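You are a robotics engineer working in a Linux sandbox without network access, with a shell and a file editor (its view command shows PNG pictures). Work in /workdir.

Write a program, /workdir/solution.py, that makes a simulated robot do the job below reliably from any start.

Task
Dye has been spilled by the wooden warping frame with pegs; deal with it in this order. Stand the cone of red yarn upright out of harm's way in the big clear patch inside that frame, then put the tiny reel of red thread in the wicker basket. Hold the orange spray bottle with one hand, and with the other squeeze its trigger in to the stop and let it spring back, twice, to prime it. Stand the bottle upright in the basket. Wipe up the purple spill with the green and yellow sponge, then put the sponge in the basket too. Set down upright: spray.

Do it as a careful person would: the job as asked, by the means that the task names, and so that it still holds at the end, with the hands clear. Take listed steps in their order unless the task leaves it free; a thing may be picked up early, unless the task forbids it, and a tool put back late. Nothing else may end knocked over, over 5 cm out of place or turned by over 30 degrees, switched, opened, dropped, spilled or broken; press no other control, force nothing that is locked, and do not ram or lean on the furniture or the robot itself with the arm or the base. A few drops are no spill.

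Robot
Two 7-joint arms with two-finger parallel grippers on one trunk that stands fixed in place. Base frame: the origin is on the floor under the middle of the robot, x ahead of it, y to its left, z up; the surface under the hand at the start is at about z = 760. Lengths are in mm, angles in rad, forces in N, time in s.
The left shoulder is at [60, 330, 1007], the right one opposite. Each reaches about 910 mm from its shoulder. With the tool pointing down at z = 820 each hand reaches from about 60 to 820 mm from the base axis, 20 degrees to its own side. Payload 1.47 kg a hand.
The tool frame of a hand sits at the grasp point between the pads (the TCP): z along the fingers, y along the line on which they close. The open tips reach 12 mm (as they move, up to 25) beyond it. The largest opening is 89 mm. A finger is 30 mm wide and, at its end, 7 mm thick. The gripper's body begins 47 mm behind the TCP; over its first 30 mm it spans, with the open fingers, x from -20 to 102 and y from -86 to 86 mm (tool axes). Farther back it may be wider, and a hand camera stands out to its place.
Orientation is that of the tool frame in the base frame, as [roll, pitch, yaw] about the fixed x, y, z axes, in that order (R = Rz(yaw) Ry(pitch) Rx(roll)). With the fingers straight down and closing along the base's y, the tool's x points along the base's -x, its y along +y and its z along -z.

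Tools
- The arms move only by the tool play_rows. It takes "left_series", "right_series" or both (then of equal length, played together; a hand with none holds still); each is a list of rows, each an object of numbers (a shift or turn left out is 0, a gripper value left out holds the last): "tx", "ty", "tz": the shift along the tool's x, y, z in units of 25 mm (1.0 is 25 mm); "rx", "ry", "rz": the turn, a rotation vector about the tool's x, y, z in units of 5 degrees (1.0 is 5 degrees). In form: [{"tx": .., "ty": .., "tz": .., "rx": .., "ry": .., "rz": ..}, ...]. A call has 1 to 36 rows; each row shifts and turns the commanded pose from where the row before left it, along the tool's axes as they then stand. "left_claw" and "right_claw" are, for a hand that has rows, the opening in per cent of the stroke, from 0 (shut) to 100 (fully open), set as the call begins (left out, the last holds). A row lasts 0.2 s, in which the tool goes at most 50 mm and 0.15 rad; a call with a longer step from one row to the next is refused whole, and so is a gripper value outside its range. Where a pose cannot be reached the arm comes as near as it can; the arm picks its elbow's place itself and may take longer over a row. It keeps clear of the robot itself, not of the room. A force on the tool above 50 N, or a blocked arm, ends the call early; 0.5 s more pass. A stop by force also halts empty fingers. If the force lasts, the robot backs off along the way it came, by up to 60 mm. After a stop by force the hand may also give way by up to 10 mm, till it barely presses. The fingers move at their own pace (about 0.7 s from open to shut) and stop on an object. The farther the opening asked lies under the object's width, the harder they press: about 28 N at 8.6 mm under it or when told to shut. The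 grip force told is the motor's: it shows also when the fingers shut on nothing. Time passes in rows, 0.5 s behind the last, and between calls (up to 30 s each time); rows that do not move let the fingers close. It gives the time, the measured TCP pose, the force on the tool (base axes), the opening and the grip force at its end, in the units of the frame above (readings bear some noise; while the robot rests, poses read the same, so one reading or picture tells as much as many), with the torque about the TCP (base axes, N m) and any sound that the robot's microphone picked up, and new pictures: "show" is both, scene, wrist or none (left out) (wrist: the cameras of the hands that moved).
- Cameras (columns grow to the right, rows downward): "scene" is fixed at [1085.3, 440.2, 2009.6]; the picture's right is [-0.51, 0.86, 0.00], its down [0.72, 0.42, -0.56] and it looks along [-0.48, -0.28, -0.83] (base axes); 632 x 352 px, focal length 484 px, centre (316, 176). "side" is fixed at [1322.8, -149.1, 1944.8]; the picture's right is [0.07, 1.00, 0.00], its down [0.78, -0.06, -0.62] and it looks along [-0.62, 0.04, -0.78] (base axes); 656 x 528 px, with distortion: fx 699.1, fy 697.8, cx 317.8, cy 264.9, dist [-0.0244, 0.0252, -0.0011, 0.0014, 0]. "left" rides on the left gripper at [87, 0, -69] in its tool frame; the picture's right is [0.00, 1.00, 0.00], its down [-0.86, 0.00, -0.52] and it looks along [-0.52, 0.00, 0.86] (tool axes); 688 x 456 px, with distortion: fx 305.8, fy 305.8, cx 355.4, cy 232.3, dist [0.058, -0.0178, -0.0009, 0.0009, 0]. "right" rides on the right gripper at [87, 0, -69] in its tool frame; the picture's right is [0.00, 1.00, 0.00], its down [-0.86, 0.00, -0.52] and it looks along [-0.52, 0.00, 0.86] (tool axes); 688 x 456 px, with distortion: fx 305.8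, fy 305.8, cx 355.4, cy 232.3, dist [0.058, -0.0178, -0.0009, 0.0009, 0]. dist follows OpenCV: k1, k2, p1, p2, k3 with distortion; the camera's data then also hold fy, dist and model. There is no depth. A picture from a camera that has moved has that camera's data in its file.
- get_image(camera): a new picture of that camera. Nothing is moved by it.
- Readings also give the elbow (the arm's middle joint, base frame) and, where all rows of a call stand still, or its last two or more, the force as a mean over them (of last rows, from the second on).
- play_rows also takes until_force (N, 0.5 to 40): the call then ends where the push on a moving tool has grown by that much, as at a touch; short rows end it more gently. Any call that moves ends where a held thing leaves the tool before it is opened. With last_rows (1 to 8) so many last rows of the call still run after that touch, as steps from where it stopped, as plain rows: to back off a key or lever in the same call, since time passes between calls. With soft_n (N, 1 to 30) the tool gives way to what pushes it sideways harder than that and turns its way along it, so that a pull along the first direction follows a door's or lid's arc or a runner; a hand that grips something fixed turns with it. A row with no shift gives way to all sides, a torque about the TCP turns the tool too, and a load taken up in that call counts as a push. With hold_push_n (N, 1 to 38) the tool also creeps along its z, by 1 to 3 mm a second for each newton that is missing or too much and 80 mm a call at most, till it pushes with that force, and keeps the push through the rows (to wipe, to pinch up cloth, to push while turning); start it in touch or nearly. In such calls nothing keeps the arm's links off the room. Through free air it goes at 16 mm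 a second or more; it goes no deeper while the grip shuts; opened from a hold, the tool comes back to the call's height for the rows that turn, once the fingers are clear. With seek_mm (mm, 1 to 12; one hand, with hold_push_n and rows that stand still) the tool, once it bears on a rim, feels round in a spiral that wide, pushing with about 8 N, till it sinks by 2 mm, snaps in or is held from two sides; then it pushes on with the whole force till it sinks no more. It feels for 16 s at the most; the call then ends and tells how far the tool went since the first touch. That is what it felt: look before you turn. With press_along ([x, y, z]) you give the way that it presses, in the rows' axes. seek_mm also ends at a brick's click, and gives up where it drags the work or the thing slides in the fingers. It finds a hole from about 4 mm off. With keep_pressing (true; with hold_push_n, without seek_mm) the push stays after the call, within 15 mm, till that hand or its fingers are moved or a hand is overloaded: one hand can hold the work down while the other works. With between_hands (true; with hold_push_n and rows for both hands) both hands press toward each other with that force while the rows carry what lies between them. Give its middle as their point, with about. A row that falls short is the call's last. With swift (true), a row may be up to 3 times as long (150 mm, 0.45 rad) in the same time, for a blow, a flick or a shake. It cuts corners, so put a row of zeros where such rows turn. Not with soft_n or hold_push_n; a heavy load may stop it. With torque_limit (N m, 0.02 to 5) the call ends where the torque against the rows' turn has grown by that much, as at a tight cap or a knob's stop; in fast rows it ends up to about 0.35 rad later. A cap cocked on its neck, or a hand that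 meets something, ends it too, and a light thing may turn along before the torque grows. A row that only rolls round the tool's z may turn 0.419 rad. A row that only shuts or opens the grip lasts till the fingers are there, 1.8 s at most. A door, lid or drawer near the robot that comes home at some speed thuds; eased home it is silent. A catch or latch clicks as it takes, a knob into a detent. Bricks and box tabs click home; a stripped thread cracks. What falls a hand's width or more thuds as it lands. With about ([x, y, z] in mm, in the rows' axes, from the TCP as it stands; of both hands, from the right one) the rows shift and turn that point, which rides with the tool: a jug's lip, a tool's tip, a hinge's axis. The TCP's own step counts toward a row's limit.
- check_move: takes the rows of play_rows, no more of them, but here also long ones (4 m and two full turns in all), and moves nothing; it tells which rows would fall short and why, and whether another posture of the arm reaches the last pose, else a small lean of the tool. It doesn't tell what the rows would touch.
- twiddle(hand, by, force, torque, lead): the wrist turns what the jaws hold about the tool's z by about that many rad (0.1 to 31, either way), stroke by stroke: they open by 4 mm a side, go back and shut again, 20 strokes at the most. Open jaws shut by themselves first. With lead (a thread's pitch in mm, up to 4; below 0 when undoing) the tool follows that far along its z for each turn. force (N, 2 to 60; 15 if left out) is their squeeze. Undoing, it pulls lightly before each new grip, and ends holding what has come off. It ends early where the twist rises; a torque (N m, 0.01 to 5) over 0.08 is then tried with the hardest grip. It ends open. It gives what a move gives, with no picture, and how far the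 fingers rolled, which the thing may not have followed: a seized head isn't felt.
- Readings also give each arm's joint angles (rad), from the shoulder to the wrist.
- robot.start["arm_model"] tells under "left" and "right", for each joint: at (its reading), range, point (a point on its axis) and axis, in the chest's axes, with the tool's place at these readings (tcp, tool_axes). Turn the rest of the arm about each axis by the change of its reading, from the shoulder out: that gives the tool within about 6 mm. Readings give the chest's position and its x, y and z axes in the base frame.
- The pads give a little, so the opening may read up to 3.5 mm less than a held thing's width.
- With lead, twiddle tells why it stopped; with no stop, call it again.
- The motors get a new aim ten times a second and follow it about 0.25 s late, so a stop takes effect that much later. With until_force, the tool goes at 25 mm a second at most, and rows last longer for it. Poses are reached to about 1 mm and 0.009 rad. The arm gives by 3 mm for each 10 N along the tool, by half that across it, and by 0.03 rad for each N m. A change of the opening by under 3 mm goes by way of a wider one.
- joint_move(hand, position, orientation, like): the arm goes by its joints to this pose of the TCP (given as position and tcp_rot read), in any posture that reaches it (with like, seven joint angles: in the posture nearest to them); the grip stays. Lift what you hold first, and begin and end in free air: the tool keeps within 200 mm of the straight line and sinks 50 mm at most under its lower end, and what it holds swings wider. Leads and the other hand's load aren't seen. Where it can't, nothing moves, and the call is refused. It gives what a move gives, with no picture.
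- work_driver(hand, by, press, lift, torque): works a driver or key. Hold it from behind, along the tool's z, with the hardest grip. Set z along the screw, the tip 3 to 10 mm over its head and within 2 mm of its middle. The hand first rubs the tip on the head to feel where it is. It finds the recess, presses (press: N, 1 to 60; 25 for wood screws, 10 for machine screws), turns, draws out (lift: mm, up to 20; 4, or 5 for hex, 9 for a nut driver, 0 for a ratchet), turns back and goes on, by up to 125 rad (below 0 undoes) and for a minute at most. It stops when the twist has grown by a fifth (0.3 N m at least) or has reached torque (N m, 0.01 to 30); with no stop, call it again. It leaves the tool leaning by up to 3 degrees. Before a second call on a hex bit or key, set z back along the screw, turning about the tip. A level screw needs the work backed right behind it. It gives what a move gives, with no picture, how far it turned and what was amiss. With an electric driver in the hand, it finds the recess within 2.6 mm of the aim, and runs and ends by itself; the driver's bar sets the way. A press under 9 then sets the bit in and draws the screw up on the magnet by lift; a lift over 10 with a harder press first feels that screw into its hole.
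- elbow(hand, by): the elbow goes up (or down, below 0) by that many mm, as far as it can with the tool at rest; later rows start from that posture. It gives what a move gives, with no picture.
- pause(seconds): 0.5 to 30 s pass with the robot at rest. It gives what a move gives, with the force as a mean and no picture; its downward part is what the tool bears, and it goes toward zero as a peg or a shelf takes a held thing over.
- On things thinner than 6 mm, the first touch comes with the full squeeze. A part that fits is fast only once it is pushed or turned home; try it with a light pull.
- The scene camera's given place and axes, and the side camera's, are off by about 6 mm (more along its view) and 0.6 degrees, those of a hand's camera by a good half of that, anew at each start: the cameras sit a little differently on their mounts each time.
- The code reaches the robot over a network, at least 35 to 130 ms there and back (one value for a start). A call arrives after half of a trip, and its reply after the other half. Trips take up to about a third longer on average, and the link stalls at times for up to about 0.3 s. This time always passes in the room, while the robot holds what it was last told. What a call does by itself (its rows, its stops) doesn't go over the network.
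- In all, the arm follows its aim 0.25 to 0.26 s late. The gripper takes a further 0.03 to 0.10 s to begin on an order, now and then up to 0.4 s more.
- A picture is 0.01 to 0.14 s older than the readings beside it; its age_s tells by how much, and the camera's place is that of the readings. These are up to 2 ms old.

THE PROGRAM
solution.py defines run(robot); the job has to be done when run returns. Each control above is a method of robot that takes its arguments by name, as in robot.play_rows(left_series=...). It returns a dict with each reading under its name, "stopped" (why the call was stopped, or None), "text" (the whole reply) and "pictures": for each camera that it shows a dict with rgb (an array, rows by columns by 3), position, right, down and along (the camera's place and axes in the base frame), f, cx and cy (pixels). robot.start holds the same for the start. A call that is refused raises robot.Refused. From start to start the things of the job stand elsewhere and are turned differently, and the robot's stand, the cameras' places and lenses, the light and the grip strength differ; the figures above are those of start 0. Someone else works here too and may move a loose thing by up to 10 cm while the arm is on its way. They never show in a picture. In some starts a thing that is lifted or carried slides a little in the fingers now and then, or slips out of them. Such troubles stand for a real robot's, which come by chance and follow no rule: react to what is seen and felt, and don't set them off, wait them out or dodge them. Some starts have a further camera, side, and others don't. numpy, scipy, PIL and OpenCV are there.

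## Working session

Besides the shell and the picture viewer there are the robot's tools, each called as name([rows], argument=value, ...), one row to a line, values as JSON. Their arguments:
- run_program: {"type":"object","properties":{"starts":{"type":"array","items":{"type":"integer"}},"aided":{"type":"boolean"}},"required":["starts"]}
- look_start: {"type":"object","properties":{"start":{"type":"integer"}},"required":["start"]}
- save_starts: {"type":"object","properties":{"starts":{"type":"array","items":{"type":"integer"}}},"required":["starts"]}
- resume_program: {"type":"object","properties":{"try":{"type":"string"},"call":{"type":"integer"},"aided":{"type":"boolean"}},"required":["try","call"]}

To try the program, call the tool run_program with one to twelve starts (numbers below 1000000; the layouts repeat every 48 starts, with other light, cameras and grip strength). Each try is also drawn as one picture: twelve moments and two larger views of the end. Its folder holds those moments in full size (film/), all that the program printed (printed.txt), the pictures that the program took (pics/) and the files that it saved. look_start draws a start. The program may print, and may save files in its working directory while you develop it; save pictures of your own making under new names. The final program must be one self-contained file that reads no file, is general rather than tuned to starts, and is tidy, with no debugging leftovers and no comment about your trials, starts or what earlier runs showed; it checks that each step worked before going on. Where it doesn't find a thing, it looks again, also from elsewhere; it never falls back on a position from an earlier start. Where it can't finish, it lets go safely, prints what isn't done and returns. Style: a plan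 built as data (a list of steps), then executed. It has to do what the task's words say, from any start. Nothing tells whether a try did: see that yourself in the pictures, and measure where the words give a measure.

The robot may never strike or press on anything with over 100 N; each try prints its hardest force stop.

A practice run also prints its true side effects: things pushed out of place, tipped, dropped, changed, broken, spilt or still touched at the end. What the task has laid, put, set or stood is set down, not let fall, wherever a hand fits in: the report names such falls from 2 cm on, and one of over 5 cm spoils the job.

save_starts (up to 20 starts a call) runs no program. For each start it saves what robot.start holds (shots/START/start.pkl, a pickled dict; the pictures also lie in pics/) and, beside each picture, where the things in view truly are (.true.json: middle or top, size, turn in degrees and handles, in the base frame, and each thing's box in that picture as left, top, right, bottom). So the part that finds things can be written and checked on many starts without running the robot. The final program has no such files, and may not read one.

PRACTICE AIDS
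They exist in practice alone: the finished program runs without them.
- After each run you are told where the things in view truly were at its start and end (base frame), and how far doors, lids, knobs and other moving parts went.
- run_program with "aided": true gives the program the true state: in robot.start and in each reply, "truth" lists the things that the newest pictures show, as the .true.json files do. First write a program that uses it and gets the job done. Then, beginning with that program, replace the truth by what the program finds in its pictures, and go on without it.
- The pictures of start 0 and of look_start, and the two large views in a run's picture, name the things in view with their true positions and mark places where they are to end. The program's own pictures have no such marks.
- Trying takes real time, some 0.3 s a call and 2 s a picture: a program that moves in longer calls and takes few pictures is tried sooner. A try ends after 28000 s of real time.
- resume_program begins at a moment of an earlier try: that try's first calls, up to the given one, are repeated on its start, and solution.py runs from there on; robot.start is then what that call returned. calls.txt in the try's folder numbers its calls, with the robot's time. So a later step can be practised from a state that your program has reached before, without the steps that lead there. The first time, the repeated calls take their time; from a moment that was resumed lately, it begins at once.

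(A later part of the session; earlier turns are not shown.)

```bash
cd /workdir; wc -l src/*; cat src/f_arm* src/g_room*
```

```text
   77 src/a_head.py
  171 src/b_shapes.py
  209 src/c_vision.py
   69 src/d_body.py
  102 src/e_find.py
  217 src/f_arm.py
  227 src/g_room.py
  354 src/h_carry.py
  259 src/i_steps.py
   74 src/j_plan.py
 1759 total
# ---------------------------------------------------------------------------------------- the arms

HIGH = TABLE + 270  # at this height an empty hand passes over everything


class Trouble(Exception):
    """Something did not go as planned."""


@dataclass(frozen=True, eq=False)
class Hold:
    """A way to hold a thing."""
    shape: Shape
    grip: Grip
    tool: np.ndarray  # the tool's pose in the thing's frame

    def way_out(self, at):
        """The direction in which the open hand leaves the thing at this pose."""
        return at[:3, :3] @ unit(self.tool[:3, 2] * (-1, -1, 0)) if self.grip.sideways else Z

    def clear_of(self, at):
        """The tool's pose from which the hand comes to the thing at this pose, and to which it draws back."""
        tool, way = at @ self.tool, self.way_out(at)
        return shifted(tool, way * (max(HIGH - tool[2, 3], 70) if way[2] > 0.7 else 70))

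    def clears_floor(self, at):
        tips = placed(at @ self.tool, hand_points(round(self.grip.width)))
        return tips[:, 2].min() > self.shape.heights(at).min() + 3


@lru_cache
def holds_of(shape):
    """Each grip of a thing, at each lean about its closing line that leaves the fingers room."""
    holds = []
    for grip, lean in [(grip, lean) for grip in shape.grips for lean in grip.leans]:
        y, z = np.array(grip.across, float), turn(grip.across, lean) @ grip.along
        hold = Hold(shape, grip, pose(grip.point - grip.back * z, np.c_[np.cross(y, z), y, z]))
        way = hold.way_out(np.eye(4)) if grip.sideways else -z
        if min(clearance(placed(shifted(hold.tool, way * back), hand_points(grip.opening)),
                         [(shape.obstacles, np.eye(4))]) for back in (0, 15, 30)) > 1.5:
            holds.append(hold)
    return holds


class Arm:
    """One arm: where it is, what it holds and how it is moved."""

    def __init__(self, room, side):
        robot = room.robot
        self.room, self.robot, self.side, self.sign = room, robot, side, SIDES[side]
        self.shoulder = np.add(robot.start["chest position"], robot.start["arm_model"][side]["point"][0])
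        self.hold = None
        self.snags = 0        # how often its load could not be brought to a goal
        self.shaken = False   # whether its load has just slid or touched something
        self.clicked = False  # whether a click was heard in its latest move
        self.note(robot.start)
        self.aim = self.at

    def note(self, reading):
        axes = Rotation.from_euler("xyz", reading[f"{self.side}_tcp_rot"]).as_matrix()
        self.at = pose(reading[f"{self.side}_position"], axes)
        self.width = reading[f"{self.side}_gripper_width"]
        self.squeeze = reading[f"{self.side}_grasp_force"]
        self.elbow = np.array(reading[f"{self.side}_elbow"])

    def load_at(self):
        return self.at @ inverse(self.hold.tool)

    def load_fits(self, views):
        """Fits of the load in which it has swung in the fingers, slid, or done both."""
        x, y, z = self.at[:3, :3].T
        return [fit(self.hold.shape, self.load_at(), views, shifts, turns, pivot=self.at[:3, 3], step=4)
                for shifts, turns in (((), (y,)), ((x, z), ()), ((x, z), (y,)))]

    def note_load(self, at):
        self.hold = Hold(self.hold.shape, self.hold.grip, inverse(at) @ self.at)

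    def hand(self):
        return hand_parts(round(self.width)), self.at

    def forearm(self):
        cube = box(*[(-60, 60)] * 3)
        return [Part("arm", cube + self.elbow, cube + placed(self.at, -WRIST_BEHIND * Z))], np.eye(4)

    def points(self, tool, opening):
        """Points on the hand and the near end of the forearm, for a pose of the tool."""
        toward = tool[:3, :3].T @ (self.shoulder + 250 * Z - tool[:3, 3])
        wrist = pose(axes=turn(Z, np.degrees(np.arctan2(toward[1], toward[0]))))
        return np.vstack([placed(tool, hand_points(opening)), placed(tool @ wrist, FOREARM_POINTS)])

    def bearing(self, tools):
        """The heading from the wrist to the shoulder."""
        toward = self.shoulder - tools[..., :3, 3] + WRIST_BEHIND * tools[..., :3, 2]
        return np.degrees(np.arctan2(toward[..., 1], toward[..., 0]))

    def twist(self, tools):
        """How far the last joint has turned the camera from facing the shoulder; it cannot pass -30."""
        heading = np.arctan2(tools[..., 1, 0] + tools[..., 0, 1], tools[..., 0, 0] - tools[..., 1, 1])
        return (self.sign * (np.degrees(heading) - self.bearing(tools)) + 30) % 360 - 30

    def stretch(self, tools):
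        """The distance from the shoulder to the wrist."""
        toward = self.shoulder - tools[..., :3, 3] + WRIST_BEHIND * tools[..., :3, 2]
        along = np.sum(toward * tools[..., :3, 2], axis=-1)
        return np.hypot(along, np.sqrt(np.maximum(np.sum(toward ** 2, axis=-1) - along ** 2, 0)) - WRIST_ASIDE)

    def effort(self, tools):
        """What it costs to bring the tool to these poses; infinite where the arm cannot."""
        stretch, twist, across = self.stretch(tools), self.twist(tools), -self.sign * tools[..., 1, 3]
        cost = (np.interp(stretch, (50, 200, 300, ARM_LENGTH - 80, ARM_LENGTH - 15), (140, 20, 0, 0, 20))
                + np.interp(twist, (0, 90, 180, 260, 305), (25, 2, 0, 2, 25))
                + np.interp(across, (50, 270), (0, 20)))
        return np.where((stretch < ARM_LENGTH - 15) & (twist > 0) & (twist < 305) & (across < 270), cost, np.inf)

    def strain(self, tools):
        """The same for a hand that comes down from above, and had better point down."""
        raised = tools.copy()
        raised[..., 2, 3] = np.maximum(tools[..., 2, 3] + 170, HIGH)
        tilt = np.degrees(np.arccos(np.clip(-tools[..., 2, 2], -1, 1)))
        cost = (tilt / 11) ** 2 + 80 * np.abs(tools[..., 2, 1]) - 20 * np.minimum(tools[..., 2, 0], 0)
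        return np.where(tilt < 72, cost + np.maximum(self.effort(tools), self.effort(raised)), np.inf)

    def path(self, start, waypoints, stride, swing):
        """Poses along straight lines, turning the way round that the last joint can."""
        poses = [start]
        for end in waypoints:
            start, change = poses[-1], end[:3, :3] @ poses[-1][:3, :3].T
            yaw = np.degrees(np.arctan2(change[1, 0] - change[0, 1], change[0, 0] + change[1, 1]))
            needed = self.sign * (self.twist(end) - self.twist(start)) + wrapped(self.bearing(end)
                                                                               - self.bearing(start))
            if angle(start, end) > 10:
                yaw = needed + wrapped(yaw - needed)
            tip = Rotation.from_matrix(turn(Z, -yaw) @ change).as_rotvec()
            count = int(max(distance(start, end) / stride, np.hypot(yaw, np.degrees(np.linalg.norm(tip))) / swing)) + 1
            poses += [pose(start[:3, 3] + share * (end - start)[:3, 3],
                           turn(Z, share * yaw) @ cv2.Rodrigues(share * tip)[0] @ start[:3, :3])
                      for share in np.arange(1, count + 1) / count]
        return poses

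    @staticmethod
    def rows(poses):
        steps = [inverse(a) @ b for a, b in zip(poses, poses[1:])]
        values = [[*step[:3, 3] / 25, *Rotation.from_matrix(step[:3, :3]).as_rotvec(degrees=True) / 5]
                  for step in steps]
        return [dict(zip(("tx", "ty", "tz", "rx", "ry", "rz"), map(float, row))) for row in values]

    def reaches(self, waypoints):
        rows = self.rows(self.path(self.aim, waypoints, 200, 45))[:36]
        try:
            return "every row is in reach" in self.robot.check_move(**{f"{self.side}_series": rows})["text"]
        except self.robot.Refused:
            return False

    def play(self, rows, **options):
        """Play rows; tell why they were stopped, if they were."""
        reply = self.robot.play_rows(**{f"{self.side}_series": rows}, **options)
        for arm in self.room.arms:
            arm.note(reply)
        self.clicked = "click" in reply["text"]
        if reply["stopped"] or "hold_push_n" in options:
            self.aim = self.at
        return reply["stopped"]

    def raise_elbow(self):
        if self.elbow[2] < self.shoulder[2] + 260:
            self.note(self.robot.elbow(hand=self.side, by=float(self.shoulder[2] + 285 - self.elbow[2])))
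            self.aim = self.at

    def grips(self, grip):
        return self.squeeze > 2.5 and abs(self.width - grip.width) < grip.width / 4

    def check_grip(self):
        """Fail if the grip on the load has gone slack; shut the fingers again to see whether it is still there."""
        if not self.hold or self.grips(self.hold.grip):
            return
        shape, grip = self.hold.shape, self.hold.grip
        self.fingers(grip.squeeze)
        if self.grips(grip):
            self.shaken = True
            raise Trouble(f"the {shape.name} slid in the fingers")
        self.room.lose(shape, self.load_at())
        self.hold = None
        raise Trouble(f"the {shape.name} slipped out of the fingers")

    def move(self, *waypoints, stride=None, **options):
        """Go through the waypoints. Tell whether a touch that was asked for ended the move."""
        stride = stride or (25 if self.hold else 40)
        poses = self.path(self.aim, waypoints, stride, 5.5 if self.hold else 8)
        for first in range(0, len(poses) - 1, 36):
            leg = poses[first:first + 37]
            self.aim = leg[-1]
            stopped = self.play(self.rows(leg), **options)
            self.check_grip()
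            if stopped and "as was asked" in stopped:
                return True
            if stopped:
                raise Trouble(f"the {self.side} arm {stopped}")
        missed = distance(self.at, waypoints[-1]), angle(self.at, waypoints[-1])
        if missed[0] > 2.5 or missed[1] > 1:
            self.aim = self.at
        if missed[0] > 15 or missed[1] > 5:
            raise Trouble(f"the {self.side} arm fell short")
        return False

    def feel(self, target, force=6.0, stride=5):
        """Go slowly to a pose where nothing should be in the way."""
        if self.move(target, stride=stride, until_force=force):
            raise Trouble(f"the {self.side} hand touched something")

    def fingers(self, opening):
        self.play([{"tx": 0.0}] * 2, **{f"{self.side}_claw": min(100.0, opening / 0.89)})

    def let_go(self, opening):
        self.hold = None
        self.fingers(opening)


# ---------------------------------------------------------------------------------------- the room

LOOSE = (CONE, BOTTLE, BASKET, SPONGE, REEL)
TALL = (CONE, BOTTLE)
CLOSE = 380.0  # from this near, a hand's camera places things well enough to grip them
LOOKOUTS = ((400, -150), (400, 150), (400, -450), (600, -250), (600, 200), (280, 0))


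class Room:
    """Where the things are, and the ways of the hands between them."""

    def __init__(self, robot):
        self.robot = robot
        self.arms = [Arm(self, side) for side in SIDES]
        self.at = {}         # the pose in which each thing was seen last
        self.range = {}      # how far away the camera was that gave this pose
        self.seen = set()    # the things that the latest look showed
        self.fallen = set()  # the things that have fallen since they were held last, and may lean on others
        self.tried = []      # the arms and holds that had better not be tried again
        self.blocked = []    # the goals on the way to which something was met
        self.strokes = 0     # how often the trigger has been squeezed
        self.wipes = 0       # how often the sponge has been brought down on the spill
        self.patch = None    # the middle of the frame's clear patch
        self.dye = np.empty((0, 3))
        self.scene_error = np.zeros(2)

    def other(self, arm):
        return self.arms[arm is self.arms[0]]

    def nearest(self, point):
        return min(self.arms, key=lambda arm: np.linalg.norm(arm.shoulder - point))

    def holder(self, shape):
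        return next((arm for arm in self.arms if arm.hold and arm.hold.shape is shape), None)

    def bodies(self, but=None):
        return [(shape.obstacles, at) for shape, at in self.at.items()
                if shape is not but and not self.holder(shape)]

    def in_basket(self, point, margin=0):
        return BASKET in self.at and np.abs(placed(inverse(self.at[BASKET]), point)[:2]).max() < 75 - margin

    def floor_at(self, point):
        return TABLE + BASKET_FLOOR * self.in_basket(point)

    def drop(self, shape, at, as_if_from=CLOSE):
        """Note that a thing now rests on the floor under this pose."""
        self.at[shape] = shifted(at, Z * (self.floor_at(shape.centre(at)) - shape.heights(at).min()))
        self.range[shape] = as_if_from

    def lose(self, shape, at):
        """Note that a thing has fallen from this pose."""
        self.drop(shape, at, np.inf)
        self.fallen.add(shape)
        self.seen = set()

    # Looking

    def view(self, camera, picture=None):
        """A picture with the robot's hands and arms left out."""
        picture = picture or self.robot.get_image(camera=camera)["pictures"][camera]
        view = View(picture, near=camera != "scene")
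        view.centre += 0 if view.near else self.scene_error
        return view.without([arm.hand() for arm in self.arms]
                            + [arm.forearm() for arm in self.arms if arm.side != camera], 9 if view.near else 4)

    def align_scene(self):
        """Find by how many pixels the scene camera is off, from the things that the hands' cameras have placed."""
        view = self.view("scene")
        centre = view.centre

        def score(shift):
            view.centre = centre + shift
            return sum(view.score(shape, at) for shape, at in self.at.items() if self.range.get(shape, 0) < 700)
        self.scene_error = self.scene_error + climb(score, 2, 4, 0.5)[0]

    def look(self, *cameras, pictures=None):
        """Take pictures and bring the poses up to date. Give the views, with the loose things left out."""
        views = [self.view(camera, (pictures or {}).get(camera)) for camera in cameras]
        for arm in self.arms:
            if arm.hold and arm.side in cameras:
                self.check_hold(arm, views[cameras.index(arm.side)])
            if arm.hold:
                views = [view.without([(arm.hold.shape.parts, arm.load_at())], 12) for view in views]
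        self.seen = set()
        for shape in LOOSE:
            if not self.holder(shape):
                self.locate(shape, views)
        return [view.without([(shape.parts, self.at[shape]) for shape in self.seen], 3) for view in views]

    @staticmethod
    def check_hold(arm, view):
        """Follow a thing that has clearly moved in the fingers, by the simplest change that fits."""
        shape, fits = arm.hold.shape, arm.load_fits([view])
        now, score = max(zip(fits, (1, 1, 0.95)), key=lambda entry: entry[0][1] * entry[1])[0]
        gain = score - view.score(shape, arm.load_at())
        if gain > max(0.2 * score, 2500) and quality(shape, now, [view]) > 0.6:
            arm.note_load(now)

    def unhidden(self, shape, at, views):
        """The views without the pieces of other things that may hide a thing at this pose."""
        corners = placed(at, shape.corners)
        return [view.without([([part for part in parts
                                if part.may_hide(placed(inverse(there), corners), placed(inverse(there), view.origin))],
                               there) for parts, there in self.bodies(but=shape)], 2) for view in views]

    def locate(self, shape, views):
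        """Follow a thing from where it was; if it is not there, search the views for it."""
        fits, known = [], self.at.get(shape)
        good, fair = (0.5, 0.35) if shape is REEL else (0.75, 0.55)
        if known is not None:
            clear = self.unhidden(shape, known, views)
            if len(views) == 1 and view_range(shape, known, clear) == np.inf:
                return
            at, score = (loosen if shape.leans(known) else settle)(shape, known, clear, step=4)
            if shape is BOTTLE and (twin := settle(shape, turned_round(known), clear))[1] > 1.06 * abs(score) + 200:
                known, (at, score), self.range[shape] = twin[0], twin, np.inf
            moved = np.linalg.norm(shape.centre(at) - shape.centre(known))
            away = view_range(shape, known, clear)
            telling = (score - sum(view.score(shape, known) for view in clear) >= score * moved / shape.radius / 2
                       and (moved < 15 or quality(shape, at, clear) > quality(shape, known, clear)))
            at, moved = (at, moved) if telling else (known, 0)
            needed = fair if away > 2 * max(self.range[shape], CLOSE) else good
            if moved < np.clip(away / 30, 10, 45) and quality(shape, at, clear) > needed and not shape.leans(at):
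                if telling and away < max(self.range[shape], CLOSE):
                    self.at[shape], self.range[shape] = at, away
                self.seen.add(shape)
                return
            fits.append(at)
        others = [(other.parts, self.at[other]) for other in self.seen - {shape, BASKET}]
        rest = [view.without(others, 2) for view in views]
        found = search(shape, rest, (lambda point: TABLE) if shape is BASKET else self.floor_at)[0]
        fits += [] if found is None else [settle(shape, found, self.unhidden(shape, found, rest), step=2)[0]]
        at = max(fits, key=lambda at: self.merit(shape, at, rest), default=None)
        if at is None:
            return
        if shape in self.fallen:
            near = [view for view in self.unhidden(shape, at, rest) if view.near]
            if near and shape.leans(leaning := search_leaning(shape, at, near)[0]):
                at = max(at, leaning, key=lambda at: self.merit(shape, at, rest))
        clear = self.unhidden(shape, at, rest)
        if self.merit(shape, at, rest) > 0 and quality(shape, at, clear) > fair:
            self.at[shape], self.range[shape] = at, view_range(shape, at, clear)
            self.seen.add(shape)

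    def merit(self, shape, at, views):
        """A pose's score; one that leans counts for less, and only if there is something to lean on."""
        score = sum(view.score(shape, at) for view in self.unhidden(shape, at, views))
        if not shape.leans(at):
            return score
        propped = clearance(placed(at, thing_points(shape)), self.bodies(but=shape)) < 12
        return 0.87 * score * (propped and shape.heights(at).min() > TABLE - 12)

    def survey(self):
        """Draw the empty hands back and look with every camera."""
        for arm in self.arms:
            self.park(arm)
        return self.look("scene", *SIDES)

    def look_at(self, point, arm=None, height=400):
        """Look down on a point of the table with a hand's camera."""
        arm = arm or self.nearest(point)
        self.park(self.other(arm))
        outward = np.degrees(np.arctan2(*(point - arm.shoulder)[1::-1]))
        tools = []
        for tilt in (15, 30, 0, 45, -15, 60):
            tool = tool_pose((0, 0, 0), outward, tilt)
            ray = tool[:3, :3] @ turn(Y, -20) @ Z
            tools.append(shifted(tool, point + ray * height / ray[2] - tool[:3, :3] @ CAMERA))
        for tool in sorted(tools, key=lambda tool: max(arm.effort(tool), 6)):
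            if arm.effort(tool) < np.inf and arm.reaches(self.route(arm, arm.aim, tool, arm.hold)):
                self.travel(arm, tool)
                break
        return self.look(arm.side)

    def find(self, shape):
        """Make sure that a thing's pose is fresh, looking from more and more places."""
        if shape not in self.seen and not self.holder(shape):
            self.survey()
        last = [shape.centre(self.at[shape])[:2]] if shape in self.at else []
        for x, y in [*last, *LOOKOUTS]:
            if shape in self.seen or self.holder(shape):
                return
            self.look_at(np.array([x, y, TABLE]))
        if shape not in self.seen:
            self.at.pop(shape, None)
            raise Trouble(f"the {shape.name} is not to be seen")

    # Moving

    def route(self, arm, start, end, hold):
        """Waypoints up, across and down, just high enough to pass everything. A load stays low while it can."""
        bodies = self.bodies(but=hold and hold.shape) + [(hand_parts(89), self.other(arm).at)]
        load = placed(inverse(hold.tool), thing_points(hold.shape)) if hold else np.empty((0, 3))

        def free(tool, gap=22):
            cloud = np.vstack([arm.points(tool, round(arm.width)), placed(tool, load)])
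            return cloud[:, 2].min() > TABLE + 8 and clearance(cloud, bodies) > gap

        if hold:
            level = shifted(end, Z * (start - end)[2, 3])
            start = [start, *takewhile(free, arm.path(start, [level], 30, 15))][-1]
        near = distance(start, end) < 60 and angle(start, end) < 20
        lowest = max(start[2, 3], end[2, 3]) if near else start[2, 3] if hold else HIGH
        for gap, height in product((22, 10, 0), np.arange(lowest, max(lowest + 1, HIGH + 200), 15)):
            first, last = (shifted(at, Z * max(height - at[2, 3], 0)) for at in (start, end))
            if hold:
                first = shifted(first, Z * (last - first)[2, 3])
            if all(free(tool, gap) for tool in arm.path(first, [last], 30, 15)):
                return [start, first, last, end]
        raise Trouble(f"the {arm.side} hand has no free way")

    def travel(self, arm, end):
        """Go to a pose by a free way. A tall load goes slowly, lest it drag its foot and be levered over."""
        care = {"until_force": 4.0} if arm.hold and arm.hold.shape in TALL else {}
        if arm.move(*self.route(arm, arm.aim, end, arm.hold), **care):
            arm.shaken = True
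            raise Trouble(f"the {arm.hold.shape.name} touched something on its way")

    def park(self, arm):
        """Take an empty hand out to its side, from where its camera overlooks the table."""
        rest = tool_pose((350, arm.sign * 510, 1100), arm.sign * 90, 0)
        if not arm.hold and distance(arm.aim, rest) > 20:
            self.travel(arm, rest)
            arm.raise_elbow()
```

```bash
cd /workdir; cat src/h_carry*
```

```text
# --------------------------------------------------------------------------- taking and setting down

RELAY_COST = 130.0
LIFT = 15.0  # how high things are carried over bare table
DRAG = 45.0  # how far the reel is dragged from what it lies against
PINCH_OPENING = 68


def cheapest(options):
    return sorted(options, key=lambda option: option[0])


def crowding(points, bodies, way=Z, spare=0.0):
    """What it costs that points come near things, here and on their way out."""
    gap = clearance(points, bodies) + spare
    if 2.5 <= gap:
        gap = min(gap, clearance(np.vstack([points + back * way for back in range(25, 180, 25)]), bodies) + spare)
    return max(25 - gap, 0) ** 2 / 8 if 2.5 <= gap else np.inf


def goals_for(room, shape, entries):
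    """Those of some (pose, cost) pairs at which a thing has room, and all that look alike, as arrays.

    The sponge is soft, so at a price it may be squeezed in.
    """
    def tightness(points):
        cost = crowding(points, bodies, spare=3) / 2
        return 80 + 2 * crowding(points, bodies, spare=13) if cost == np.inf and shape is SPONGE else cost

    bodies = room.bodies(but=shape)
    costs = np.array([cost + tightness(placed(at, thing_points(shape)))
                      + 60 * sum(distance(at, other) < 6 for other in room.blocked) for at, cost in entries])
    poses = np.array([at for at, _ in entries])[costs < np.inf, None] @ shape.alike
    return poses.reshape(-1, 4, 4), np.repeat(costs[costs < np.inf], len(shape.alike))


def ranked(room, arm, hold, goals, opening, count=1, bound=np.inf):
    """The few goals that cost least to come to with a hold, as (cost, pose)."""
    poses, costs = goals
    costs = costs + arm.strain(poses @ hold.tool)
    bodies = room.bodies(but=hold.shape)
    found = []
    for index in np.argsort(costs)[:400]:
        if costs[index] >= bound:
            break
        at = poses[index]
        cost = costs[index] + crowding(arm.points(at @ hold.tool, opening), bodies, hold.way_out(at))
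        if cost < bound and hold.clears_floor(at):
            found = cheapest([*found, (cost, at)])[:count]
            bound = found[-1][0] if len(found) == count else bound
    return found


def placing(goals, room, shape):
    """The need to set a thing down at one of some goals: a function that gives its cost for a hold."""
    poses = goals(room, shape)

    def cost(arm, hold, bound=np.inf):
        return next((cost for cost, _ in ranked(room, arm, hold, poses, hold.grip.loose, bound=bound)), np.inf)
    return cost


def picks(room, shape):
    """The ways to come to a thing, as (cost, arm, hold, its pose), the cheapest first."""
    def doubt(arm, hold):
        return 20 * sum(other is arm and tried.shape is shape and angle(tried.tool, hold.tool) < 15
                        for other, tried in room.tried)

    here = room.at[shape] @ shape.alike, np.zeros(len(shape.alike))
    return cheapest((cost + hold.grip.cost + doubt(arm, hold), arm, hold, at)
                    for arm in room.arms for hold in holds_of(shape)
                    for cost, at in ranked(room, arm, hold, here, hold.grip.opening))


def ways_to_take(room, shape, need):
    """The cheapest few ways to take a thing for a need, as (cost, arm, hold, its pose)."""
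    ways = []
    for cost, arm, hold, at in picks(room, shape):
        bound = min([way[0] + 10 for way in ways], default=np.inf)
        if cost < bound and not hold.grip.sideways and (later := need(arm, hold, bound - cost)) < np.inf:
            ways.append((cost + later, arm, hold, at))
    return cheapest(ways)[:6]


def can_take(room, arm, hold, at, *then):
    """Ask the robot whether the arm reaches a thing, and some poses after it."""
    room.park(room.other(arm))
    return arm.reaches([*room.route(arm, arm.aim, hold.clear_of(at), None), at @ hold.tool, *then])


def come_to(room, arm, hold, at):
    """Come down on a thing, following it in the pictures; tell whether it was still there."""
    shape, tool, way = hold.shape, at @ hold.tool, hold.way_out(at)
    room.travel(arm, hold.clear_of(at))
    for look, back in enumerate((45, 0, 0)):
        room.look(arm.side)
        now = min(room.at[shape] @ shape.alike @ hold.tool, key=lambda other: angle(other, tool))
        if distance(now, tool) > (25 if back else 10) or angle(now, tool) > 15 or not (look or shape in room.seen):
            return False
        tool = now
        if back:
            arm.move(shifted(tool, way * ((arm.aim - tool)[:3, 3] @ way)))
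        if distance(arm.at, shifted(tool, way * back)) > 2.5:
            arm.feel(shifted(tool, way * back))
    return True


def take(room, arm, hold, at):
    """Close on a thing. If it is not between the fingers, the hand draws back empty."""
    room.park(room.other(arm))
    arm.fingers(hold.grip.opening)
    if come_to(room, arm, hold, at):
        arm.fingers(hold.grip.squeeze)
        if arm.grips(hold.grip):
            arm.hold, arm.snags, arm.shaken = hold, 0, False
            room.fallen.discard(hold.shape)
            return
        arm.fingers(hold.grip.opening)
        room.seen = set()
    room.tried.append((arm, hold))
    back_off(arm, hold.way_out(at))


def back_off(arm, way):
    arm.move(shifted(arm.aim, way * (max(HIGH - arm.aim[2, 3], 0) if way[2] > 0.7 else 60)), stride=15)


def above(room, arm, at):
    """The lowest pose of the tool over a goal in which the hand and its load are well clear."""
    hold, bodies = arm.hold, room.bodies()
    cloud = np.vstack([arm.points(at @ hold.tool, round(arm.width)), placed(at, thing_points(hold.shape))])
    rise = max([LIFT] + [rise + 15 for rise in range(0, 250, 15) if clearance(cloud + rise * Z, bodies) < 22])
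    return shifted(at @ hold.tool, rise * Z)


def set_down(room, arm, goals):
    """Carry what an arm holds to the best of the goals, lower it till it touches, and leave it there."""
    shape = arm.hold.shape

    def first_in_reach(options):
        for _, at in options:
            way = room.route(arm, arm.aim, above(room, arm, at), arm.hold)
            if arm.reaches([*way, at @ arm.hold.tool, arm.hold.clear_of(at)]):
                return at
        return None

    room.park(room.other(arm))
    for look in range(4):
        poses, costs = goals(room, shape)
        detour = np.linalg.norm((poses - arm.load_at())[:, :2] * (15, 15, 15, 0.3), axis=(1, 2))
        options = ranked(room, arm, arm.hold, (poses, costs + detour * (1 if look else 0.2)), arm.hold.grip.loose, 4)
        if (at := first_in_reach(options)) is None:
            arm.raise_elbow()
            at = first_in_reach(options)
        if at is None:
            arm.snags += 1
            raise Trouble(f"there is no way to set the {shape.name} down")
        over = above(room, arm, at)
        there = look and distance(arm.aim, over) < 30 and angle(arm.aim, over) < 20
        room.travel(arm, over)
        if there:
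            break
        room.look(arm.side)
    lower(room, arm, at)


def lower(room, arm, at):
    """Lower what an arm holds toward a pose till it touches, or till the fingers could not open, and leave it."""
    shape, over, tool = arm.hold.shape, arm.aim, at @ arm.hold.tool
    height = shape.heights(at).min() - room.floor_at(shape.centre(at))
    hand, bodies = arm.points(tool, arm.hold.grip.loose), room.bodies()
    depth = next((depth for depth in np.arange(0, height - 8, 2) if clearance(hand - depth * Z, bodies) < 0),
                 height + 20)
    if over[2, 3] < tool[2, 3] + 25 or not arm.move(shifted(tool, LIFT * Z), stride=5, until_force=4.0):
        arm.move(shifted(tool, -depth * Z), stride=2, until_force=3.0)
    if arm.at[2, 3] > tool[2, 3] + 18:
        room.blocked.append(at)
        arm.snags += 1
        arm.move(over, stride=10)
        raise Trouble(f"the {shape.name} met something on its way down")
    room.drop(shape, at)
    leave(room, arm)
    room.look(arm.side)


def let_down(room, arm):
    """Lower what an arm holds right where it is till it touches, and leave it."""
    shape = arm.hold.shape
    arm.move(shifted(arm.aim, Z * (TABLE - 20 - shape.heights(arm.load_at()).min())), stride=3, until_force=3.0)
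    room.drop(shape, arm.load_at())
    leave(room, arm)


def leave(room, arm):
    """Open the fingers as far as there is room and draw back. A sponge that clings to them is gripped anew."""
    shape, grip, down = arm.hold.shape, arm.hold.grip, arm.aim
    way, bodies = arm.hold.way_out(room.at[shape]), room.bodies()
    opening = max(opening for opening in (grip.loose, (grip.loose + grip.opening) // 2, grip.opening)
                  if opening == grip.loose or crowding(arm.points(down, opening), bodies, way) < 45)
    arm.let_go(opening)
    for _ in range(3 * (shape is SPONGE)):
        arm.move(shifted(down, 55 * Z), stride=8)
        views = room.unhidden(shape, room.at[shape], [room.view(arm.side)])
        if max((0, 12, 32, 44), key=lambda rise: settle(shape, shifted(room.at[shape], rise * Z), views)[1]) < 30:
            break
        arm.move(shifted(down, -8 * Z), stride=5, until_force=8.0)
        arm.fingers(grip.width + 6)
        arm.fingers(opening)
    back_off(arm, way)


def on_table(room, shape):
    """Goals on free table in front of the frame, where both hands can reach."""
    entries, bodies = [], room.bodies(but=shape)
    for x, y in product(range(-290, -100, 30), range(-210, 241, 30)):
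        spot = placed(room.at[FRAME], np.array([x, y, 0]))
        if not (np.linalg.norm(room.dye - spot, axis=1) < 55).any():
            cost = np.hypot(x + 220, spot[1]) / 6 + FAR - clearance(spot + ring(30, 75), bodies)
            entries += [(shape.resting(spot, heading, rest), cost + 20 * index)
                        for index, rest in enumerate(shape.rests[:2 if shape is SPONGE else 1])
                        for heading in ([0] if shape.spins(rest) else range(0, shape.period, 30))]
    if not shape.leans(room.at[shape]) and (shape not in TALL or upright(room, shape)):
        entries.append((room.at[shape], 400 if room.holder(shape) else np.inf))
    poses, costs = goals_for(room, shape, entries)
    plain = [hold for hold in holds_of(shape) if abs(hold.tool[2, 2]) > 0.9]
    reach = [np.min([arm.strain(poses @ hold.tool) for hold in plain], axis=0) for arm in room.arms]
    return poses, costs + np.minimum(sum(reach), 200)


def upright(room, shape):
    return slant(room.at[shape][:3, 2]) < 8


def raisings(room, arm, hold, at):
    """The ways to stand a lying thing up with its foot on the table, as (cost, its poses), the easiest first."""
    shape, bodies = hold.shape, room.bodies(but=hold.shape)
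    hinge, shares = unit(np.cross(at[:3, 2], Z)), np.linspace(0, 1, 13)
    options = []
    for yaw, x, y in product(range(-120, 121, 30), (0, -50, 50, 100), (0, -60, 60)):
        poses = [pose(at[:3, 3] + share * np.array([x, y, 0]),
                      turn(Z, share * yaw) @ turn(hinge, share * slant(at[:3, 2])) @ at[:3, :3]) for share in shares]
        poses = np.array([shifted(at, Z * (TABLE + 2 - shape.heights(at).min())) for at in poses])
        tool = poses[-1] @ hold.tool
        wrist = placed(tool, -WRIST_BEHIND * Z)
        reaching_over = max(tool[:3, 2] @ unit(arm.shoulder - tool[:3, 3]), 0)
        cost = (arm.effort(poses @ hold.tool).max() + slant(-tool[:3, 2]) + abs(yaw) / 10 + np.hypot(x, y) / 8
                + max(330 - np.hypot(*wrist[:2]), 0) / 4 + max(room.at[FRAME][0, 3] - 280 - poses[-1, 0, 3], 0)
                + 150 * reaching_over)
        options.append((cost, poses))
    for cost, poses in takewhile(lambda option: option[0] < np.inf, cheapest(options)):
        hand = [arm.points(at @ hold.tool, hold.grip.loose) for at in poses[1:]]
        gap = min(clearance(np.vstack(hand + [hand[-1] + 60 * hold.way_out(poses[-1])]), bodies),
                  *[clearance(placed(at, thing_points(shape)), bodies) + 100 * (1 - share) ** 4
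                    for at, share in zip(poses, shares)])
        if gap > 8:
            yield cost + (FAR - gap) ** 2 / 8, poses


def stand_up(room, shape):
    """Try the best way to stand up a thing that lies on the table; tell whether there was one."""
    if upright(room, shape) or shape.leans(room.at[shape]) or shape not in TALL:
        return False
    ways = [(cost + later, arm, hold, at, poses) for cost, arm, hold, at in picks(room, shape)[:20]
            for later, poses in islice(raisings(room, arm, hold, at), 3)]
    for _, arm, hold, at, poses in cheapest(ways):
        if can_take(room, arm, hold, at, *poses[1:] @ hold.tool):
            take(room, arm, hold, at)
            if arm.hold:
                room.tried.append((arm, hold))
                tip_up(room, arm)
            return True
    return False


def tip_up(room, arm):
    """Stand up the lying thing that an arm has gripped. Where the arm cannot, it lays it down again."""
    hold, lying = arm.hold, arm.load_at()
    options = cheapest(islice(raisings(room, arm, hold, lying), 20))
    poses = next((poses for _, poses in options if arm.reaches(poses[1:] @ hold.tool)), lying[None])
    tools = poses @ hold.tool
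    try:
        arm.move(*tools, stride=10)
    except Trouble:
        if not arm.hold:
            raise
        arm.move(*tools[np.argmin([angle(tool, arm.at) for tool in tools])::-1], stride=10)
        poses = [lying]
    lower(room, arm, poses[-1])


def take_for(room, shape, need):
    """Try the best way to take a thing for a need; tell whether there was one."""
    for _, arm, hold, at in ways_to_take(room, shape, need):
        if can_take(room, arm, hold, at):
            take(room, arm, hold, at)
            if arm.hold:
                arm.move(shifted(arm.aim, (LIFT + 2) * Z), stride=6)
            return True
    return False


def pinches(room, shape):
    """Ways to close on a small thing anyhow and drag it back, as (cost, arm, the tool's pose, the way back)."""
    at, bodies = room.at[shape], room.bodies(but=shape)
    options = []
    for arm, heading, tilt, short in product(room.arms, range(0, 360, 15), (20, 35, 50, 65), (0, 6, 12)):
        way = turn(Z, heading) @ -X
        tool = tool_pose(shape.centre(at) + short * way, heading, tilt) @ pose(-15 * Z)
        tool = shifted(tool, Z * max(TABLE + 4 - placed(tool, hand_points(26))[:, 2].min(), 0))
        if (cost := arm.strain(tool) + 2 * short) < np.inf:
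            hand = arm.points(tool, PINCH_OPENING)
            cost += crowding(np.vstack([hand, placed(at, thing_points(shape))]) + DRAG * way, bodies)
            gap = min(clearance(hand + share * DRAG * way, bodies) for share in (0, 0.5))
            if gap > 0 and cost < np.inf:
                options.append((cost + 3 * max(10 - gap, 0), arm, tool, way))
    return cheapest(options)


def drag_clear(room, shape):
    """Try to drag the reel away from what it has rolled against; tell whether there was a way."""
    for _, arm, tool, way in pinches(room, shape)[:6] if shape is REEL else ():
        middle, before = shape.centre(room.at[shape]), shifted(tool, DRAG * way)
        room.park(room.other(arm))
        if arm.reaches([*room.route(arm, arm.aim, before, None), tool]):
            arm.fingers(PINCH_OPENING)
            room.travel(arm, shifted(before, 30 * Z))
            room.look(arm.side)
            if np.linalg.norm(shift := (shape.centre(room.at[shape]) - middle) * (1, 1, 0)) < 15:
                arm.feel(shifted(before, shift))
                arm.move(shifted(tool, shift), stride=4, until_force=4.0)
                arm.fingers(0)
                arm.move(shifted(before, shift + 2 * Z), stride=3)
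                arm.fingers(PINCH_OPENING)
            back_off(arm, Z)
            room.look(arm.side)
            return True
    return False


def fetch(room, shape, need):
    """Get a thing into a hand in a way that meets a need, by way of the table if it must; give the arm."""
    for _ in range(4):
        if not room.holder(shape):
            room.find(shape)
            if not (stand_up(room, shape) or take_for(room, shape, need(room, shape))
                    or take_for(room, shape, placing(on_table, room, shape)) or drag_clear(room, shape)):
                raise Trouble(f"there is no way to take the {shape.name}")
        if arm := room.holder(shape):
            if arm.snags < 2 and need(room, shape)(arm, arm.hold) < np.inf:
                return arm
            set_down(room, arm, on_table)
    raise Trouble(f"the {shape.name} could not be taken")
```

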